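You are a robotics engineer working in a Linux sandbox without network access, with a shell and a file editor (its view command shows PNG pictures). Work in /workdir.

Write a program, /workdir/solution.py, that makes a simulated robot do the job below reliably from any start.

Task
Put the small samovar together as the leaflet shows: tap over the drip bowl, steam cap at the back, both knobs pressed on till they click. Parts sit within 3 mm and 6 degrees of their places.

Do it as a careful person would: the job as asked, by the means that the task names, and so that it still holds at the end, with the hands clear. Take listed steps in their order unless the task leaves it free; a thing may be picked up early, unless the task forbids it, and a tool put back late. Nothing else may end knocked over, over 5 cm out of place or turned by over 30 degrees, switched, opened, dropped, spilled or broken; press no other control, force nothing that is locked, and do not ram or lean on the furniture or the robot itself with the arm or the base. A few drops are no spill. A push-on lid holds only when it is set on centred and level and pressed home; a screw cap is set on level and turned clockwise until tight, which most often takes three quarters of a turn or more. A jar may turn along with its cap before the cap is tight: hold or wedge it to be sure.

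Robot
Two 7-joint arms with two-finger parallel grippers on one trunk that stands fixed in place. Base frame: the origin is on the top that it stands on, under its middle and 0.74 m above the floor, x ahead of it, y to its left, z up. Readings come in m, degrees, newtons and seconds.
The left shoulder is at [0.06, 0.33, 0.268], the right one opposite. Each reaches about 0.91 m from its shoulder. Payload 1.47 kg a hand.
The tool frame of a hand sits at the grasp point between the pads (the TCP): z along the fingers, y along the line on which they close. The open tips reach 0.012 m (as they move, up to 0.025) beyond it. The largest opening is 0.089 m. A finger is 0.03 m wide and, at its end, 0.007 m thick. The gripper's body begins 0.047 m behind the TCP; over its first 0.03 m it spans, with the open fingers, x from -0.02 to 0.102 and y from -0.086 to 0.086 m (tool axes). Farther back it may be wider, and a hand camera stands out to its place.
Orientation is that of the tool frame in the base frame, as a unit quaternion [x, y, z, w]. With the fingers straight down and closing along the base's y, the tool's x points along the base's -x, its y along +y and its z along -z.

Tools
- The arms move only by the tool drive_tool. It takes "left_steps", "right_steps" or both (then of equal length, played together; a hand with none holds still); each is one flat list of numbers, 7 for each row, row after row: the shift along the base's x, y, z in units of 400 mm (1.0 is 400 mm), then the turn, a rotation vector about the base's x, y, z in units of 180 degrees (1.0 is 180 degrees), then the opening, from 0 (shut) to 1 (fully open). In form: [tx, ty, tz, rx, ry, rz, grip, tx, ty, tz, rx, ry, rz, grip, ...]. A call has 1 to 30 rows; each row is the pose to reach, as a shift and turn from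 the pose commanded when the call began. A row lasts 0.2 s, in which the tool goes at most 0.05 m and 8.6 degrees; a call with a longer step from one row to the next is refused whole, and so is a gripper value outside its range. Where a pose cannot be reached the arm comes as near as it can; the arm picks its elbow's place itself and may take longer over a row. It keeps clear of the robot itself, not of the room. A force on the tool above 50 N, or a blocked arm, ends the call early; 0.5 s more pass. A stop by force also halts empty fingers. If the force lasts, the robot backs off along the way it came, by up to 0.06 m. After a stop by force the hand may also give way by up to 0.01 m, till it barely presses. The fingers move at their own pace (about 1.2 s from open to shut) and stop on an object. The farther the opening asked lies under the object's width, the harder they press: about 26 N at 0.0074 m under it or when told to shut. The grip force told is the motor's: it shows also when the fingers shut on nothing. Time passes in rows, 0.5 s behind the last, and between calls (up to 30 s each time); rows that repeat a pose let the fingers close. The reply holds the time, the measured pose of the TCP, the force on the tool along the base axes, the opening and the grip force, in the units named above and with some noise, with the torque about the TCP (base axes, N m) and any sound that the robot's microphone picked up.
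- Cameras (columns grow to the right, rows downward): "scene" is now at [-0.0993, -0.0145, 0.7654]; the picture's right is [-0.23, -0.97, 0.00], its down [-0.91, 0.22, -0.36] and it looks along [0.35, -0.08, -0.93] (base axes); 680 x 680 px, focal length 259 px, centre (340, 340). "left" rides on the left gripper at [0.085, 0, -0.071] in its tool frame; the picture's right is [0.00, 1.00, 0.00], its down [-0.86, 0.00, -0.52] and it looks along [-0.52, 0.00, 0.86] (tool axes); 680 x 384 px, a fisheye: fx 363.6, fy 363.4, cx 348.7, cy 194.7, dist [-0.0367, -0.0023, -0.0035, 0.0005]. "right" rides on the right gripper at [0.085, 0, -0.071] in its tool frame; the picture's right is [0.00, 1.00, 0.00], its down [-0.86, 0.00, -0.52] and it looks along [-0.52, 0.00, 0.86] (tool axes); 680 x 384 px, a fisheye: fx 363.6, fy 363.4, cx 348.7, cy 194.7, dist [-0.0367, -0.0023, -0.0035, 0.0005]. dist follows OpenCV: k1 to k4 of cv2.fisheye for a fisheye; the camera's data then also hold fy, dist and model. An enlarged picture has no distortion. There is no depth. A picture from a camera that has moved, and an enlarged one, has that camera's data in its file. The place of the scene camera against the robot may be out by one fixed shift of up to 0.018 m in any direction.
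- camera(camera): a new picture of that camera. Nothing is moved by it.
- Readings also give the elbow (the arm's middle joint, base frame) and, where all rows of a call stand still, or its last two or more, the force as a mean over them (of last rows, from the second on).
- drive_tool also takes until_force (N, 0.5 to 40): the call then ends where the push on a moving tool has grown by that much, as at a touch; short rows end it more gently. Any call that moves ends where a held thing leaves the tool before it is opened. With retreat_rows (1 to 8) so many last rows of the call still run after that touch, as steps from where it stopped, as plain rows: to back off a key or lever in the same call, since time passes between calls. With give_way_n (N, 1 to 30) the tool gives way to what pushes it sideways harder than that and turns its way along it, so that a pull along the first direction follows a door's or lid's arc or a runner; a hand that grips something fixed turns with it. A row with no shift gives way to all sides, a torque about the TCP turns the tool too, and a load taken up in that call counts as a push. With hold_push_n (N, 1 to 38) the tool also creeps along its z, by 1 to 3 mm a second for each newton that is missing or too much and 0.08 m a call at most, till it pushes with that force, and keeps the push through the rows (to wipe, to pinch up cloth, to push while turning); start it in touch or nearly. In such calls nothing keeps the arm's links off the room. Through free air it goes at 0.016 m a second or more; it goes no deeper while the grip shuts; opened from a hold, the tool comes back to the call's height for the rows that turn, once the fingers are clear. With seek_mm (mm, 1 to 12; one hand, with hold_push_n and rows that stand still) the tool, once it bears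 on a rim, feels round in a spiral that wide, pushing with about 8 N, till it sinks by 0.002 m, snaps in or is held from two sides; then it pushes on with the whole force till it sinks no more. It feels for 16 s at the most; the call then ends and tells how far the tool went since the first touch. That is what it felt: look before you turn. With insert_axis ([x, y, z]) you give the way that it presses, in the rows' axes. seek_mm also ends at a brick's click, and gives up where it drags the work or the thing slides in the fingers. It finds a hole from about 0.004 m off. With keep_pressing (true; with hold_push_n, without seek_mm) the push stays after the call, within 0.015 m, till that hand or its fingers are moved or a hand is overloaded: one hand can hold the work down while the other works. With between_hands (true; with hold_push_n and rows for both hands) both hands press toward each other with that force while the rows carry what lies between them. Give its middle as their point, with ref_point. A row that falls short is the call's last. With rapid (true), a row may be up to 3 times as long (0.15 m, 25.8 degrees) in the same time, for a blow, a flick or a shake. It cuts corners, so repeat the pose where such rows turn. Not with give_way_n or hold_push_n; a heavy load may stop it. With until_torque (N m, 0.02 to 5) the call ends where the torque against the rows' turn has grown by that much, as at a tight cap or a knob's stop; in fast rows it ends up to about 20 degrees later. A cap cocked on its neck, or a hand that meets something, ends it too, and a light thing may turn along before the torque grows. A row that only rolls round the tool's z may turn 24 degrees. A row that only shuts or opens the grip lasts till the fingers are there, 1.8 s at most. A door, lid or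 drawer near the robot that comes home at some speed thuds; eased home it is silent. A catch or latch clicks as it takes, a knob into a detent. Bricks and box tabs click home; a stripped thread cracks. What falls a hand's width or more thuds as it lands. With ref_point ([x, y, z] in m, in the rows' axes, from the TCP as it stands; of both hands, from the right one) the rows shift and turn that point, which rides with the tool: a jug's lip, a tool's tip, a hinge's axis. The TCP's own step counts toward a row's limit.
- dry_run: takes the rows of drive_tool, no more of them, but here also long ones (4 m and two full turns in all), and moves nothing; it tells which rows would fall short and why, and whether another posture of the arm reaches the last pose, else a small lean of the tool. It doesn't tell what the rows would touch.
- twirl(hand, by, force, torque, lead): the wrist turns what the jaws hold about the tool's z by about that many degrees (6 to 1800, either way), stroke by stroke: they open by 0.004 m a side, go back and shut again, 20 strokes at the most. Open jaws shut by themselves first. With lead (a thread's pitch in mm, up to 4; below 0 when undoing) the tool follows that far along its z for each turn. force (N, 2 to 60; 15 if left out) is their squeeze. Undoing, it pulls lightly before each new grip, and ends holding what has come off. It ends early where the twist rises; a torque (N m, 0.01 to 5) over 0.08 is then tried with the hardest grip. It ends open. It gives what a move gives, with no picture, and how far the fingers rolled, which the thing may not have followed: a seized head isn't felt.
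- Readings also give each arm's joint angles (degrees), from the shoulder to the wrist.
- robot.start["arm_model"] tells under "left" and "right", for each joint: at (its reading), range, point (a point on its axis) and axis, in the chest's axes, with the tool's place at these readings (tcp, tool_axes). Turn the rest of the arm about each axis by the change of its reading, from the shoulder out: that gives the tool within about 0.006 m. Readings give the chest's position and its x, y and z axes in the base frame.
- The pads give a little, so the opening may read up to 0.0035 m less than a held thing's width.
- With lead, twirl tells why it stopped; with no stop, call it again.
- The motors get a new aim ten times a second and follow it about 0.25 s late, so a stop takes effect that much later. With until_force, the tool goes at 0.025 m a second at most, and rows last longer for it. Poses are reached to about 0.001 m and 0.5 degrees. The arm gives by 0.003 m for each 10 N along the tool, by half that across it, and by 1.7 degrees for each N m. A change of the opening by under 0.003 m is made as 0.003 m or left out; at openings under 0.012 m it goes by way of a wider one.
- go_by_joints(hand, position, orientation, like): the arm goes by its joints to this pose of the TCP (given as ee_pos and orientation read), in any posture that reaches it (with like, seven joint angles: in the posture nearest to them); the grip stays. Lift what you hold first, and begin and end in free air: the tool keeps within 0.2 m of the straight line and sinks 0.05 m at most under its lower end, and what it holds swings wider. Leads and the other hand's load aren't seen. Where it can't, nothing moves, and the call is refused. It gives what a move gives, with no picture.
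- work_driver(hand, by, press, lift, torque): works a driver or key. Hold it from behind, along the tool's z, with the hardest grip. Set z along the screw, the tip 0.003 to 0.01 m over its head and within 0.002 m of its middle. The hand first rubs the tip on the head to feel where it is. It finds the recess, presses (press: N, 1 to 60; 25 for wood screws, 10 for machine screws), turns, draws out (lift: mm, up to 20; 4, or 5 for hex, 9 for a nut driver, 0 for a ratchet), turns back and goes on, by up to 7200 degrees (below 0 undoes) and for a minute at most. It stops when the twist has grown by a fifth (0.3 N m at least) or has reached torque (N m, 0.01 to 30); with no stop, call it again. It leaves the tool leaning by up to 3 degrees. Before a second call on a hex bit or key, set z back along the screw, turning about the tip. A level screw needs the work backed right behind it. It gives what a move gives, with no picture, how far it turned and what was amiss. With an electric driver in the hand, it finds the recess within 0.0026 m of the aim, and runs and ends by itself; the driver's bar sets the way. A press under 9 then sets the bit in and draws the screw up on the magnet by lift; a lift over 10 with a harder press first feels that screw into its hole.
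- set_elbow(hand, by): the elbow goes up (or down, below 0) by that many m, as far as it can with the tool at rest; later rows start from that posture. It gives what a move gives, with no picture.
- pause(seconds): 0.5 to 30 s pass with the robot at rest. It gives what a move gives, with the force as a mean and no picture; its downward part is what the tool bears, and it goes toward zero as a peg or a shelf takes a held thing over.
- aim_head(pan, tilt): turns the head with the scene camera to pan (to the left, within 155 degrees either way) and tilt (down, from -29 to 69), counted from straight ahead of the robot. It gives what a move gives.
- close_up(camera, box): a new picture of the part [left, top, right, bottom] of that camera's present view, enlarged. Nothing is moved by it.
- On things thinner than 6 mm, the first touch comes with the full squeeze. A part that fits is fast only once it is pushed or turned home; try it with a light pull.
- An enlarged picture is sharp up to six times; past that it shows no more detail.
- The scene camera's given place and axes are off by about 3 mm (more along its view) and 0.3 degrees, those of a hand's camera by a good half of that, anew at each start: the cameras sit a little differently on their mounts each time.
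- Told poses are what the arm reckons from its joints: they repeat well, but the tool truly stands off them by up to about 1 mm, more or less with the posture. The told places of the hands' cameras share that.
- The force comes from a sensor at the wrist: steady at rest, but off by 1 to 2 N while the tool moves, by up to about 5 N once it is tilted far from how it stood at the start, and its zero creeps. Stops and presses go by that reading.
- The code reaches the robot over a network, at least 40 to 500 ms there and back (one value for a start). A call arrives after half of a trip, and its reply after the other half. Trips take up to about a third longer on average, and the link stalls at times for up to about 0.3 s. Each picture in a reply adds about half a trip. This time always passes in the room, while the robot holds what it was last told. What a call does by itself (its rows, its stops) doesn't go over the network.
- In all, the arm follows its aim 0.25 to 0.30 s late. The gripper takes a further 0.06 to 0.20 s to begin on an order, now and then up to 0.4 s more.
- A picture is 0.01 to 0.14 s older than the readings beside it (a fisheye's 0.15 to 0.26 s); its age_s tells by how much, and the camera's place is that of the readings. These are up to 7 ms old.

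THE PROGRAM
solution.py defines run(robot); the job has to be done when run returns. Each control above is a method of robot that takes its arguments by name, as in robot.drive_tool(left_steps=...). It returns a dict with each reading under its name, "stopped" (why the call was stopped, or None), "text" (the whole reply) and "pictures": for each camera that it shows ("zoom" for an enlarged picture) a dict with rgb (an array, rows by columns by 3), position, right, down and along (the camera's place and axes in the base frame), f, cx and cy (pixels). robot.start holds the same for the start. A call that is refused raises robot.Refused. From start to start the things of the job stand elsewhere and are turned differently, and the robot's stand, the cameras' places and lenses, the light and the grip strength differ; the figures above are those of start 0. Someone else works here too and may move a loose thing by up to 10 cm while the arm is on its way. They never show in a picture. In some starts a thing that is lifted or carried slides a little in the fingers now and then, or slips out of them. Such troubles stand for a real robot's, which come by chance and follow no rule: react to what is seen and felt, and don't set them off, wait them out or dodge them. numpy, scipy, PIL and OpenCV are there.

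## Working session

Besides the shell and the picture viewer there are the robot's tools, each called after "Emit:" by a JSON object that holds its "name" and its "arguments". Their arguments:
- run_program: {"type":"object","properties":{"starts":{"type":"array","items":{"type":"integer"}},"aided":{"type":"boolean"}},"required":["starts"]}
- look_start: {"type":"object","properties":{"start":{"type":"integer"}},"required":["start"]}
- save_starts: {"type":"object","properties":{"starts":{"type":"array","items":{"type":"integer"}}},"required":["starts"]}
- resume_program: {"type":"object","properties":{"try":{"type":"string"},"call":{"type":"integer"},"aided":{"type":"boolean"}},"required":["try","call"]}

Start 0 reads:
clock: 0.0
left_ee_pos: [0.4627, -0.0136, 0.3545]
left_orientation: [0.0, 1.0, 0.0, 0.0]
left_force: [0.0, 0.0, 0.0]
left_wrist_torque: [0.0, 0.0, 0.0]
left_width: 0.0888
left_gripper_force: 0.1
left_joint angles: [31.5, 11.0, 10.4, 82.9, -2.0, 86.3, -138.2]
left_elbow: [0.146, 0.2662, 0.5461]
right_ee_pos: [0.0681, -0.7303, 0.3564]
right_orientation: [-0.001, 1.0, 0.001, -0.001]
right_force: [0.0, 0.0, 0.0]
right_wrist_torque: [0.0, 0.0, 0.0]
right_width: 0.0888
right_gripper_force: 0.1
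right_joint angles: [-87.7, -14.8, -0.9, 111.3, -0.3, 83.6, 91.4]
right_elbow: [0.058, -0.306, 0.565]
chest position: [-0.0, 0.0001, 0.2682]
chest axes: [[1.0, -0.0004, 0.0], [0.0004, 1.0, 0.0], [0.0, 0.0, 1.0]]
head pan, tilt: [-13.4, 68.8]
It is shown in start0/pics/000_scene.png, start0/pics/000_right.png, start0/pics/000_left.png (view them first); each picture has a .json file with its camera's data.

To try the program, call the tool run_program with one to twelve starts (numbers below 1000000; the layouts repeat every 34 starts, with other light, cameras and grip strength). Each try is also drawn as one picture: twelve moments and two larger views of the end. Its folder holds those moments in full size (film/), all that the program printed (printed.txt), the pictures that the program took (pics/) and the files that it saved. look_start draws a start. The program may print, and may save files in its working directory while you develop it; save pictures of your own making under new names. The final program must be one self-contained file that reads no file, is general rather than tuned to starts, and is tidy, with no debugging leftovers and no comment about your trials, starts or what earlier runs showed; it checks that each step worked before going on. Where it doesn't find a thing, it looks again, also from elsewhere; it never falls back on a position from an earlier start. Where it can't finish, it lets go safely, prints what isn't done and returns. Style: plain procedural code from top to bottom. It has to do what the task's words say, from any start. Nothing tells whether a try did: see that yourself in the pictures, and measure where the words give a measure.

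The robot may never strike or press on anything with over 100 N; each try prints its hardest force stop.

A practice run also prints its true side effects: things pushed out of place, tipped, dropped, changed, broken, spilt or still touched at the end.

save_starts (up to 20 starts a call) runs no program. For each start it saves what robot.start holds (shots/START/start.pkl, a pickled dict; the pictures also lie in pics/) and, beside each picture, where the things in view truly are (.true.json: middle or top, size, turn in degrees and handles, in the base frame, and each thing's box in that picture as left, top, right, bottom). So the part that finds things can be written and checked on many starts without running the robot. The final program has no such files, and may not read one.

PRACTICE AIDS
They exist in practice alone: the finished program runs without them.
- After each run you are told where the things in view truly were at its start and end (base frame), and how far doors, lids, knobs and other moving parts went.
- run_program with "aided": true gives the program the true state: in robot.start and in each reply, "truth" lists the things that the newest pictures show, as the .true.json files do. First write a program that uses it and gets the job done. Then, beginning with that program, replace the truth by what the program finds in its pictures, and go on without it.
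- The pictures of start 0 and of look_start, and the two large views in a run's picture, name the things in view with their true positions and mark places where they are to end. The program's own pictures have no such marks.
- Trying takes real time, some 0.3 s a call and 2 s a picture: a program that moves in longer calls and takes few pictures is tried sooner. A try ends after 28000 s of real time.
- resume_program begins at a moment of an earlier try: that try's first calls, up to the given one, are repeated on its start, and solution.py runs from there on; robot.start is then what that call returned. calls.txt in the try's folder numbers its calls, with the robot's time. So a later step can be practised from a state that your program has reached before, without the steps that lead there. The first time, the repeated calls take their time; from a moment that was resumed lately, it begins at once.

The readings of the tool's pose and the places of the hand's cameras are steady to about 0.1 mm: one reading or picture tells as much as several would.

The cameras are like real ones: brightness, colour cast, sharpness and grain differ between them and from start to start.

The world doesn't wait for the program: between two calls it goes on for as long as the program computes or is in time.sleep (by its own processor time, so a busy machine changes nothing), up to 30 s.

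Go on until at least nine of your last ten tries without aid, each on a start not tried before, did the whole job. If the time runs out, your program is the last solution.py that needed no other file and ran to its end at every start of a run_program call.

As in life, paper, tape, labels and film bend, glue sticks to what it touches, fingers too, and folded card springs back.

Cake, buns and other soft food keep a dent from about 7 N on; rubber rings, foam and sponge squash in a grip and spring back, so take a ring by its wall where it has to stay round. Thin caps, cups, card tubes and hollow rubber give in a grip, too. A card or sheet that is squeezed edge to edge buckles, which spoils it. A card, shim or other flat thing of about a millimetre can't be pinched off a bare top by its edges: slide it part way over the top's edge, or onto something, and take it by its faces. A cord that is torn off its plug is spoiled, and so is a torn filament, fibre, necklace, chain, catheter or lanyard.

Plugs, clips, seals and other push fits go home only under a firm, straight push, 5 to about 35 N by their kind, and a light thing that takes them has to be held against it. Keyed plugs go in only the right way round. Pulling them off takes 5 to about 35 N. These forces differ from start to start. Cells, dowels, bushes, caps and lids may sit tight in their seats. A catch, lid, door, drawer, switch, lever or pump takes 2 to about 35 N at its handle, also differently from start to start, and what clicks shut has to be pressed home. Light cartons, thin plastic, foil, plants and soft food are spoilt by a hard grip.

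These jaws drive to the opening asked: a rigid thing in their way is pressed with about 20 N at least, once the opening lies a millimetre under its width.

```bash
cd /workdir; ls -laR . | head -50; cat start0/pics/*.json; nproc; free -g; python3 -c "import sys,numpy,scipy,cv2,PIL; print(sys.version, numpy.__version__, scipy.__version__, cv2.__version__, PIL.__version__)"
```

```text
.:
total 16
drwxr-xr-x  4 agent agent 4096 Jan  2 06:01 .
drwxr-xr-x 22 root  root  4096 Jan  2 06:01 ..
drwxr-xr-x  2 agent agent 4096 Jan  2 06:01 pics
drwxr-xr-x  3 agent agent 4096 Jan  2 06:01 start0

./pics:
total 8
drwxr-xr-x 2 agent agent 4096 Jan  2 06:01 .
drwxr-xr-x 4 agent agent 4096 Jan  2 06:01 ..

./start0:
total 12
drwxr-xr-x 3 agent agent 4096 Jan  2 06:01 .
drwxr-xr-x 4 agent agent 4096 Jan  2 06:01 ..
drwxr-xr-x 2 agent agent 4096 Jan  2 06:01 pics

./start0/pics:
total 1340
drwxr-xr-x 2 agent agent   4096 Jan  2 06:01 .
drwxr-xr-x 3 agent agent   4096 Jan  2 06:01 ..
-rw-r--r-- 1 agent agent    275 Jan  1  1970 000_left.json
-rw-r--r-- 1 agent agent 370755 Jan  1  1970 000_left.png
-rw-r--r-- 1 agent agent    271 Jan  1  1970 000_right.json
-rw-r--r-- 1 agent agent 369356 Jan  1  1970 000_right.png
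-rw-r--r-- 1 agent agent    199 Jan  1  1970 000_scene.json
-rw-r--r-- 1 agent agent 603473 Jan  1  1970 000_scene.png
{"position": [0.3778, -0.0131, 0.4245], "right": [-0.001, 1.0, -0.0006], "down": [0.8562, 0.0012, 0.5167], "along": [0.5167, -0.0001, -0.8562], "f": 363.6, "cx": 348.7, "cy": 194.7, "fy": 363.4, "dist": [-0.0367, -0.0023, -0.0035, 0.0005], "model": "fisheye", "age_s": 0.221}{"position": [-0.0169, -0.7312, 0.4264], "right": [-0.002, 1.0, 0.0007], "down": [0.8571, 0.0014, 0.515], "along": [0.515, 0.0016, -0.8571], "f": 363.6, "cx": 348.7, "cy": 194.7, "fy": 363.4, "dist": [-0.0367, -0.0023, -0.0035, 0.0005], "model": "fisheye", "age_s": 0.24}{"position": [-0.0993, -0.0145, 0.7654], "right": [-0.2326, -0.9726, 0.0], "down": [-0.9065, 0.2168, -0.3624], "along": [0.3524, -0.0843, -0.932], "f": 259.0, "cx": 340.0, "cy": 340.0, "age_s": 0.04}2
               total        used        free      shared  buff/cache   available
Mem:               3           0           3           0           0           3
Swap:              0           0           0
3.13.15 (main, Aug  5 2026, 12:25:43) [GCC 15.3.0] 2.3.5 1.16.1 4.12.0 12.3.0
```

View /workdir/start0/pics/000_scene.png

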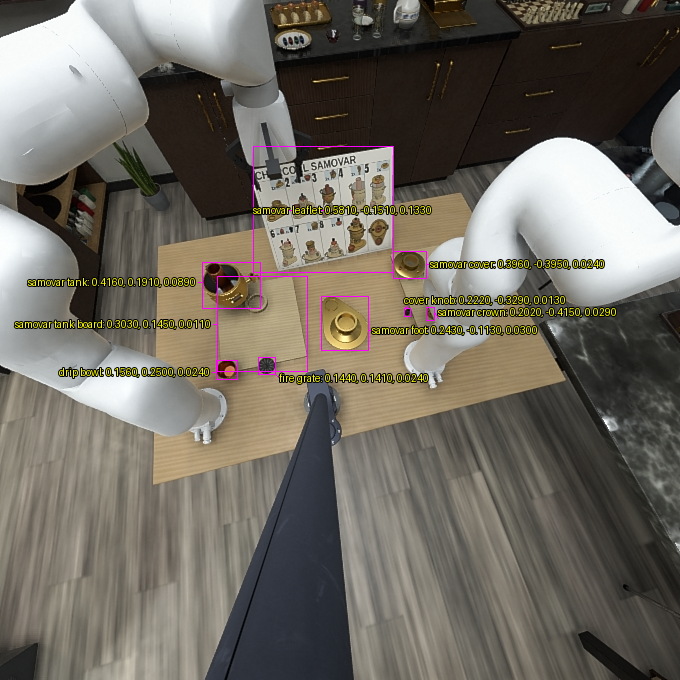

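View /workdir/start0/pics/000_left.png

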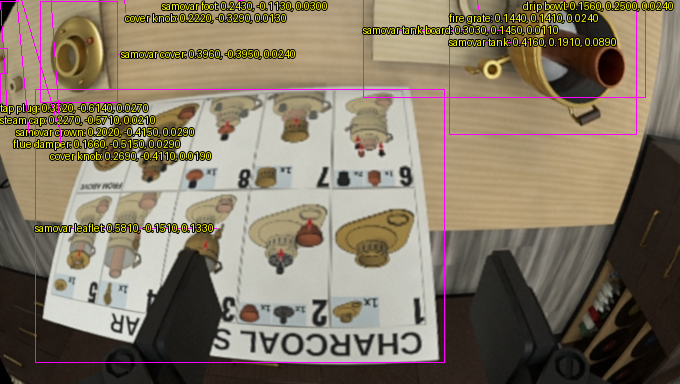

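View /workdir/start0/pics/000_right.png

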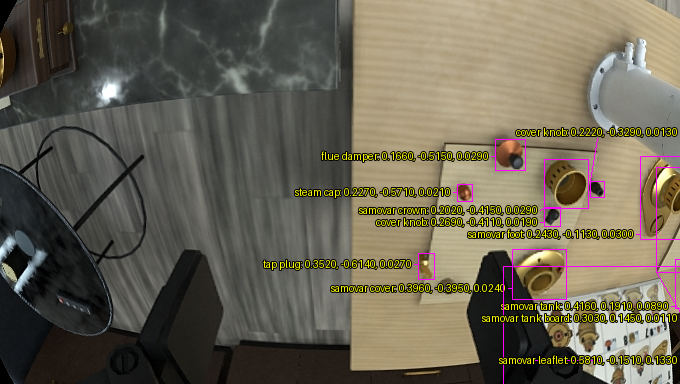

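Emit:
{"name": "save_starts", "arguments": {"starts": [0,1,2,3,4,5,6,7,8,9,10,11,12,13,14,15,16,17,18,19]}}

```text
shots/0: start.pkl, pics/000_scene.true.json, pics/000_right.true.json, pics/000_left.true.json
shots/1: start.pkl, pics/000_scene.true.json, pics/000_right.true.json, pics/000_left.true.json
shots/2: start.pkl, pics/000_scene.true.json, pics/000_right.true.json, pics/000_left.true.json
shots/3: start.pkl, pics/000_scene.true.json, pics/000_right.true.json, pics/000_left.true.json
shots/4: start.pkl, pics/000_scene.true.json, pics/000_right.true.json, pics/000_left.true.json
shots/5: start.pkl, pics/000_scene.true.json, pics/000_right.true.json, pics/000_left.true.json
shots/6: start.pkl, pics/000_scene.true.json, pics/000_right.true.json, pics/000_left.true.json
shots/7: start.pkl, pics/000_scene.true.json, pics/000_right.true.json, pics/000_left.true.json
shots/8: start.pkl, pics/000_scene.true.json, pics/000_right.true.json, pics/000_left.true.json
shots/9: start.pkl, pics/000_scene.true.json, pics/000_right.true.json, pics/000_left.true.json
shots/10: start.pkl, pics/000_scene.true.json, pics/000_right.true.json, pics/000_left.true.json
shots/11: start.pkl, pics/000_scene.true.json, pics/000_right.true.json, pics/000_left.true.json
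shots/12: start.pkl, pics/000_scene.true.json, pics/000_right.true.json, pics/000_left.true.json
shots/13: start.pkl, pics/000_scene.true.json, pics/000_right.true.json, pics/000_left.true.json
shots/14: start.pkl, pics/000_scene.true.json, pics/000_right.true.json, pics/000_left.true.json
shots/15: start.pkl, pics/000_scene.true.json, pics/000_right.true.json, pics/000_left.true.json
shots/16: start.pkl, pics/000_scene.true.json, pics/000_right.true.json, pics/000_left.true.json
shots/17: start.pkl, pics/000_scene.true.json, pics/000_right.true.json, pics/000_left.true.json
shots/18: start.pkl, pics/000_scene.true.json, pics/000_right.true.json, pics/000_left.true.json
shots/19: start.pkl, pics/000_scene.true.json, pics/000_right.true.json, pics/000_left.true.json
```

Emit:
{"name": "look_start", "arguments": {"start": 1}}

```text
clock: 0.0
left_ee_pos: [0.4557, -0.0808, 0.2852]
left_orientation: [0.001, 1.0, 0.0, 0.0]
left_force: [0.0, 0.0, 0.0]
left_wrist_torque: [0.0, 0.0, 0.0]
left_width: 0.0887
left_gripper_force: 0.1
left_joint angles: [41.5, 18.6, 5.6, 83.7, -1.9, 77.7, -132.8]
left_elbow: [0.164, 0.231, 0.529]
right_ee_pos: [0.0684, -0.7305, 0.357]
right_orientation: [0.0, 1.0, 0.0, 0.0]
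right_force: [0.0, 0.0, 0.0]
right_wrist_torque: [0.0, 0.0, 0.0]
right_width: 0.0887
right_gripper_force: 0.0
right_joint angles: [-79.3, -15.1, -8.0, 111.2, -2.1, 83.7, 93.1]
right_elbow: [0.0478, -0.3058, 0.5639]
chest position: [0.0001, 0.0002, 0.2681]
chest axes: [[1.0, -0.0004, 0.0], [0.0004, 1.0, 0.0], [0.0, 0.0, 1.0]]
head pan, tilt: [-18.6, 60.0]
pictures: runs/002_start1/pics/000_scene.png, runs/002_start1/pics/000_right.png, runs/002_start1/pics/000_left.png
```

```bash
cd /workdir; cat shots/0/pics/000_scene.true.json; echo; cat shots/0/pics/000_right.true.json; echo; python3 -c "
import pickle
d=pickle.load(open('shots/0/start.pkl','rb'))
for k,v in d.items():
    if k=='pictures':
        for c,p in v.items(): print(c,{a:(b if a!='rgb' else b.shape) for a,b in p.items()})
    else: print(k,repr(v))
"
```

```text
{"time_s": 0.0, "things": [{"name": "samovar foot", "centre": [0.243, -0.113, 0.03], "size": [0.143, 0.202, 0.06], "yaw": 106.0, "tilt": 0, "foot_top_z": [0.0, 0.06], "box": [321, 296, 368, 350]}, {"name": "samovar tank", "centre": [0.416, 0.191, 0.089], "size": [0.164, 0.164, 0.16], "yaw": 27.0, "tilt": 0, "foot_top_z": [0.009, 0.169], "box": [202, 262, 260, 308]}, {"name": "drip bowl", "centre": [0.156, 0.25, 0.024], "size": [0.056, 0.053, 0.03], "yaw": 16.0, "tilt": 0, "foot_top_z": [0.009, 0.039], "box": [216, 360, 237, 379]}, {"name": "fire grate", "centre": [0.144, 0.141, 0.024], "size": [0.05, 0.05, 0.034], "yaw": -143.0, "tilt": 20, "foot_top_z": [-0.004, 0.052], "box": [258, 357, 275, 374]}, {"name": "tap plug", "centre": [0.352, -0.614, 0.027], "size": [0.027, 0.016, 0.054], "yaw": 50.0, "tilt": 0, "foot_top_z": [0.0, 0.054]}, {"name": "samovar cover", "centre": [0.396, -0.395, 0.024], "size": [0.114, 0.114, 0.029], "yaw": 18.0, "tilt": 0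, "foot_top_z": [0.009, 0.038], "box": [393, 251, 426, 278]}, {"name": "steam cap", "centre": [0.227, -0.571, 0.021], "size": [0.018, 0.018, 0.024], "yaw": 135.0, "tilt": 0, "foot_top_z": [0.009, 0.033]}, {"name": "samovar crown", "centre": [0.202, -0.415, 0.029], "size": [0.059, 0.059, 0.04], "yaw": -90.0, "tilt": 0, "foot_top_z": [0.009, 0.049], "box": [426, 307, 434, 320]}, {"name": "flue damper", "centre": [0.166, -0.515, 0.029], "size": [0.04, 0.04, 0.04], "yaw": 17.0, "tilt": 0, "foot_top_z": [0.009, 0.049]}, {"name": "cover knob", "centre": [0.222, -0.329, 0.013], "size": [0.019, 0.019, 0.025], "yaw": 33.0, "tilt": 180, "foot_top_z": [0.0, 0.025], "box": [404, 308, 410, 316]}, {"name": "cover knob", "centre": [0.269, -0.411, 0.019], "size": [0.019, 0.019, 0.025], "yaw": 154.0, "tilt": 93, "foot_top_z": [0.008, 0.029]}, {"name": "samovar leaflet", "centre": [0.581, -0.151, 0.133], "size": [0.42, 0.193, 0.265], "yaw": -89.0, "tilt": 0, "foot_top_z": [0.0, 0.265], "box": [253, 146, 393, 272]}, {"name": "samovar tank board", "centre": [0.303, 0.145, 0.011], "size": [0.26, 0.3, 0.022], "yaw": -91.0, "tilt": 0, "foot_top_z": [0.0, 0.022], "box": [217, 276, 307, 371]}]}
{"time_s": 0.0, "things": [{"name": "samovar foot", "centre": [0.243, -0.113, 0.03], "size": [0.143, 0.202, 0.06], "yaw": 106.0, "tilt": 0, "foot_top_z": [0.0, 0.06], "box": [640, 156, 690, 239]}, {"name": "samovar tank", "centre": [0.416, 0.191, 0.089], "size": [0.164, 0.164, 0.16], "yaw": 27.0, "tilt": 0, "foot_top_z": [0.009, 0.169], "box": [675, 259, 717, 308]}, {"name": "drip bowl", "centre": [0.156, 0.25, 0.024], "size": [0.056, 0.053, 0.03], "yaw": 16.0, "tilt": 0, "foot_top_z": [0.009, 0.039]}, {"name": "fire grate", "centre": [0.144, 0.141, 0.024], "size": [0.05, 0.05, 0.034], "yaw": -143.0, "tilt":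 20, "foot_top_z": [-0.004, 0.052]}, {"name": "tap plug", "centre": [0.352, -0.614, 0.027], "size": [0.027, 0.016, 0.054], "yaw": 50.0, "tilt": 0, "foot_top_z": [0.0, 0.054], "box": [418, 253, 434, 279]}, {"name": "samovar cover", "centre": [0.396, -0.395, 0.024], "size": [0.114, 0.114, 0.029], "yaw": 18.0, "tilt": 0, "foot_top_z": [0.009, 0.038], "box": [512, 249, 566, 299]}, {"name": "steam cap", "centre": [0.227, -0.571, 0.021], "size": [0.018, 0.018, 0.024], "yaw": 135.0, "tilt": 0, "foot_top_z": [0.009, 0.033], "box": [457, 184, 472, 201]}, {"name": "samovar crown", "centre": [0.202, -0.415, 0.029], "size": [0.059, 0.059, 0.04], "yaw": -90.0, "tilt": 0, "foot_top_z": [0.009, 0.049], "box": [544, 159, 588, 208]}, {"name": "flue damper", "centre": [0.166, -0.515, 0.029], "size": [0.04, 0.04, 0.04], "yaw": 17.0, "tilt": 0, "foot_top_z": [0.009, 0.049], "box": [495, 139, 525, 170]}, {"name": "cover knob", "centre": [0.222, -0.329, 0.013], "size": [0.019, 0.019, 0.025], "yaw": 33.0, "tilt": 180, "foot_top_z": [0.0, 0.025], "box": [590, 181, 604, 197]}, {"name": "cover knob", "centre": [0.269, -0.411, 0.019], "size": [0.019, 0.019, 0.025], "yaw": 154.0, "tilt": 93, "foot_top_z": [0.008, 0.029], "box": [544, 207, 560, 226]}, {"name": "samovar leaflet", "centre": [0.581, -0.151, 0.133], "size": [0.42, 0.193, 0.265], "yaw": -89.0, "tilt": 0, "foot_top_z": [0.0, 0.265], "box": [503, 266, 702, 455]}, {"name": "samovar tank board", "centre": [0.303, 0.145, 0.011], "size": [0.26, 0.3, 0.022], "yaw": -91.0, "tilt": 0, "foot_top_z": [0.0, 0.022], "box": [656, 167, 706, 272]}]}
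stopped None
text 'clock: 0.0\nleft_ee_pos: [0.4627, -0.0136, 0.3545]\nleft_orientation: [0.0, 1.0, 0.0, 0.0]\nleft_force: [0.0, 0.0, 0.0]\nleft_wrist_torque: [0.0, 0.0, 0.0]\nleft_width: 0.0888\nleft_gripper_force: 0.1\nleft_joint angles: [31.5, 11.0, 10.4, 82.9, -2.0, 86.3, -138.2]\nleft_elbow: [0.146, 0.2662, 0.5461]\nright_ee_pos: [0.0681, -0.7303, 0.3564]\nright_orientation: [-0.001, 1.0, 0.001, -0.001]\nright_force: [0.0, 0.0, 0.0]\nright_wrist_torque: [0.0, 0.0, 0.0]\nright_width: 0.0888\nright_gripper_force: 0.1\nright_joint angles: [-87.7, -14.8, -0.9, 111.3, -0.3, 83.6, 91.4]\nright_elbow: [0.058, -0.306, 0.565]\nchest position: [-0.0, 0.0001, 0.2682]\nchest axes: [[1.0, -0.0004, 0.0], [0.0004, 1.0, 0.0], [0.0, 0.0, 1.0]]\nhead pan, tilt: [-13.4, 68.8]'
clock 0.0
left_ee_pos [0.4627, -0.0136, 0.3545]
left_orientation [0.0, 1.0, 0.0, 0.0]
left_force [0.0, 0.0, 0.0]
left_wrist_torque [0.0, 0.0, 0.0]
left_width 0.0888
left_gripper_force 0.1
left_joint angles [31.5, 11.0, 10.4, 82.9, -2.0, 86.3, -138.2]
left_elbow [0.146, 0.2662, 0.5461]
right_ee_pos [0.0681, -0.7303, 0.3564]
right_orientation [-0.001, 1.0, 0.001, -0.001]
right_force [0.0, 0.0, 0.0]
right_wrist_torque [0.0, 0.0, 0.0]
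right_width 0.0888
right_gripper_force 0.1
right_joint angles [-87.7, -14.8, -0.9, 111.3, -0.3, 83.6, 91.4]
right_elbow [0.058, -0.306, 0.565]
chest position [-0.0, 0.0001, 0.2682]
chest axes [[1.0, -0.0004, 0.0], [0.0004, 1.0, 0.0], [0.0, 0.0, 1.0]]
head pan, tilt [-13.4, 68.8]
scene {'position': array([-0.0993, -0.0145,  0.7654]), 'right': array([-0.2326, -0.9726,  0.    ]), 'down': array([-0.9065,  0.2168, -0.3624]), 'along': array([ 0.3524, -0.0843, -0.932 ]), 'f': 259.0, 'cx': 340.0, 'cy': 340.0, 'age_s': 0.04, 'rgb': (680, 680, 3)}
right {'position': array([-0.0169, -0.7312,  0.4264]), 'right': array([-2.e-03,  1.e+00,  7.e-04]), 'down': array([0.8571, 0.0014, 0.515 ]), 'along': array([ 0.515 ,  0.0016, -0.8571]), 'f': 363.6, 'cx': 348.7, 'cy': 194.7, 'fy': 363.4, 'dist': array([-0.0367, -0.0023, -0.0035,  0.0005]), 'model': 'fisheye', 'age_s': 0.24, 'rgb': (384, 680, 3)}
left {'position': array([ 0.3778, -0.0131,  0.4245]), 'right': array([-1.e-03,  1.e+00, -6.e-04]), 'down': array([0.8562, 0.0012, 0.5167]), 'along': array([ 5.167e-01, -1.000e-04, -8.562e-01]), 'f': 363.6, 'cx': 348.7, 'cy': 194.7, 'fy': 363.4, 'dist': array([-0.0367, -0.0023, -0.0035,  0.0005]), 'model': 'fisheye', 'age_s': 0.221, 'rgb': (384, 680, 3)}
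arm_model {'left': {'at': [31.46, 10.99, 10.4, 82.86, -1.99, 86.32, -138.17], 'range': [[-175.0, 175.0], [-116.0, 118.0], [-175.0, 175.0], [-3.0, 181.0], [-175.0, 175.0], [-95.0, 178.0], [-175.0, 175.0]], 'point': [[0.06, 0.33, 0.0], [0.06, 0.33, 0.0], [0.1076, 0.3009, 0.2877], [0.1459, 0.2663, 0.2778], [0.4062, 0.0372, 0.3332], [0.4062, 0.0372, 0.3332], [0.4629, -0.0135, 0.2362]], 'axis': [[0.0, 0.0, -1.0], [0.5219, 0.853, 0.0], [-0.1626, 0.0995, -0.9817], [0.6645, 0.7465, -0.0344], [-0.7439, 0.6652, 0.064], [0.6666, 0.7454, 0.0002], [-0.0003, 0.0, 1.0]], 'slides': [False, False, False, False, False, False, False], 'tcp': [0.4629, -0.0135, 0.0864], 'tool_axes': [[-1.0, -0.0006, -0.0003], [-0.0006, 1.0, 0.0], [0.0003, 0.0, -1.0]]}, 'right': {'at': [-87.72, -14.81, -0.88, 111.27, -0.3, 83.62, 91.39], 'range': [[-175.0, 175.0], [-116.0, 118.0], [-175.0, 175.0], [-3.0, 181.0], [-175.0, 175.0], [-95.0, 178.0], [-175.0, 175.0]], 'point': [[0.06, -0.33, 0.0], [0.06, -0.33, 0.0], [0.057, -0.2551, 0.2833], [0.0582, -0.3059, 0.2967], [0.0668, -0.6548, 0.3352], [0.0668, -0.6548, 0.3352], [0.0687, -0.7307, 0.2381]], 'axis': [[0.0, 0.0, 1.0], [0.9992, 0.0398, 0.0], [-0.0102, 0.2555, 0.9668], [0.9997, 0.0251, 0.0039], [0.0254, -0.9933, -0.1125], [0.9997, 0.0257, -0.0013], [-0.0014, 0.0013, -1.0]], 'slides': [False, False, False, False, False, False, False], 'tcp': [0.0685, -0.7305, 0.0883], 'tool_axes': [[-1.0, -0.0015, 0.0014], [-0.0015, 1.0, 0.0013], [-0.0014, 0.0013, -1.0]]}}
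```

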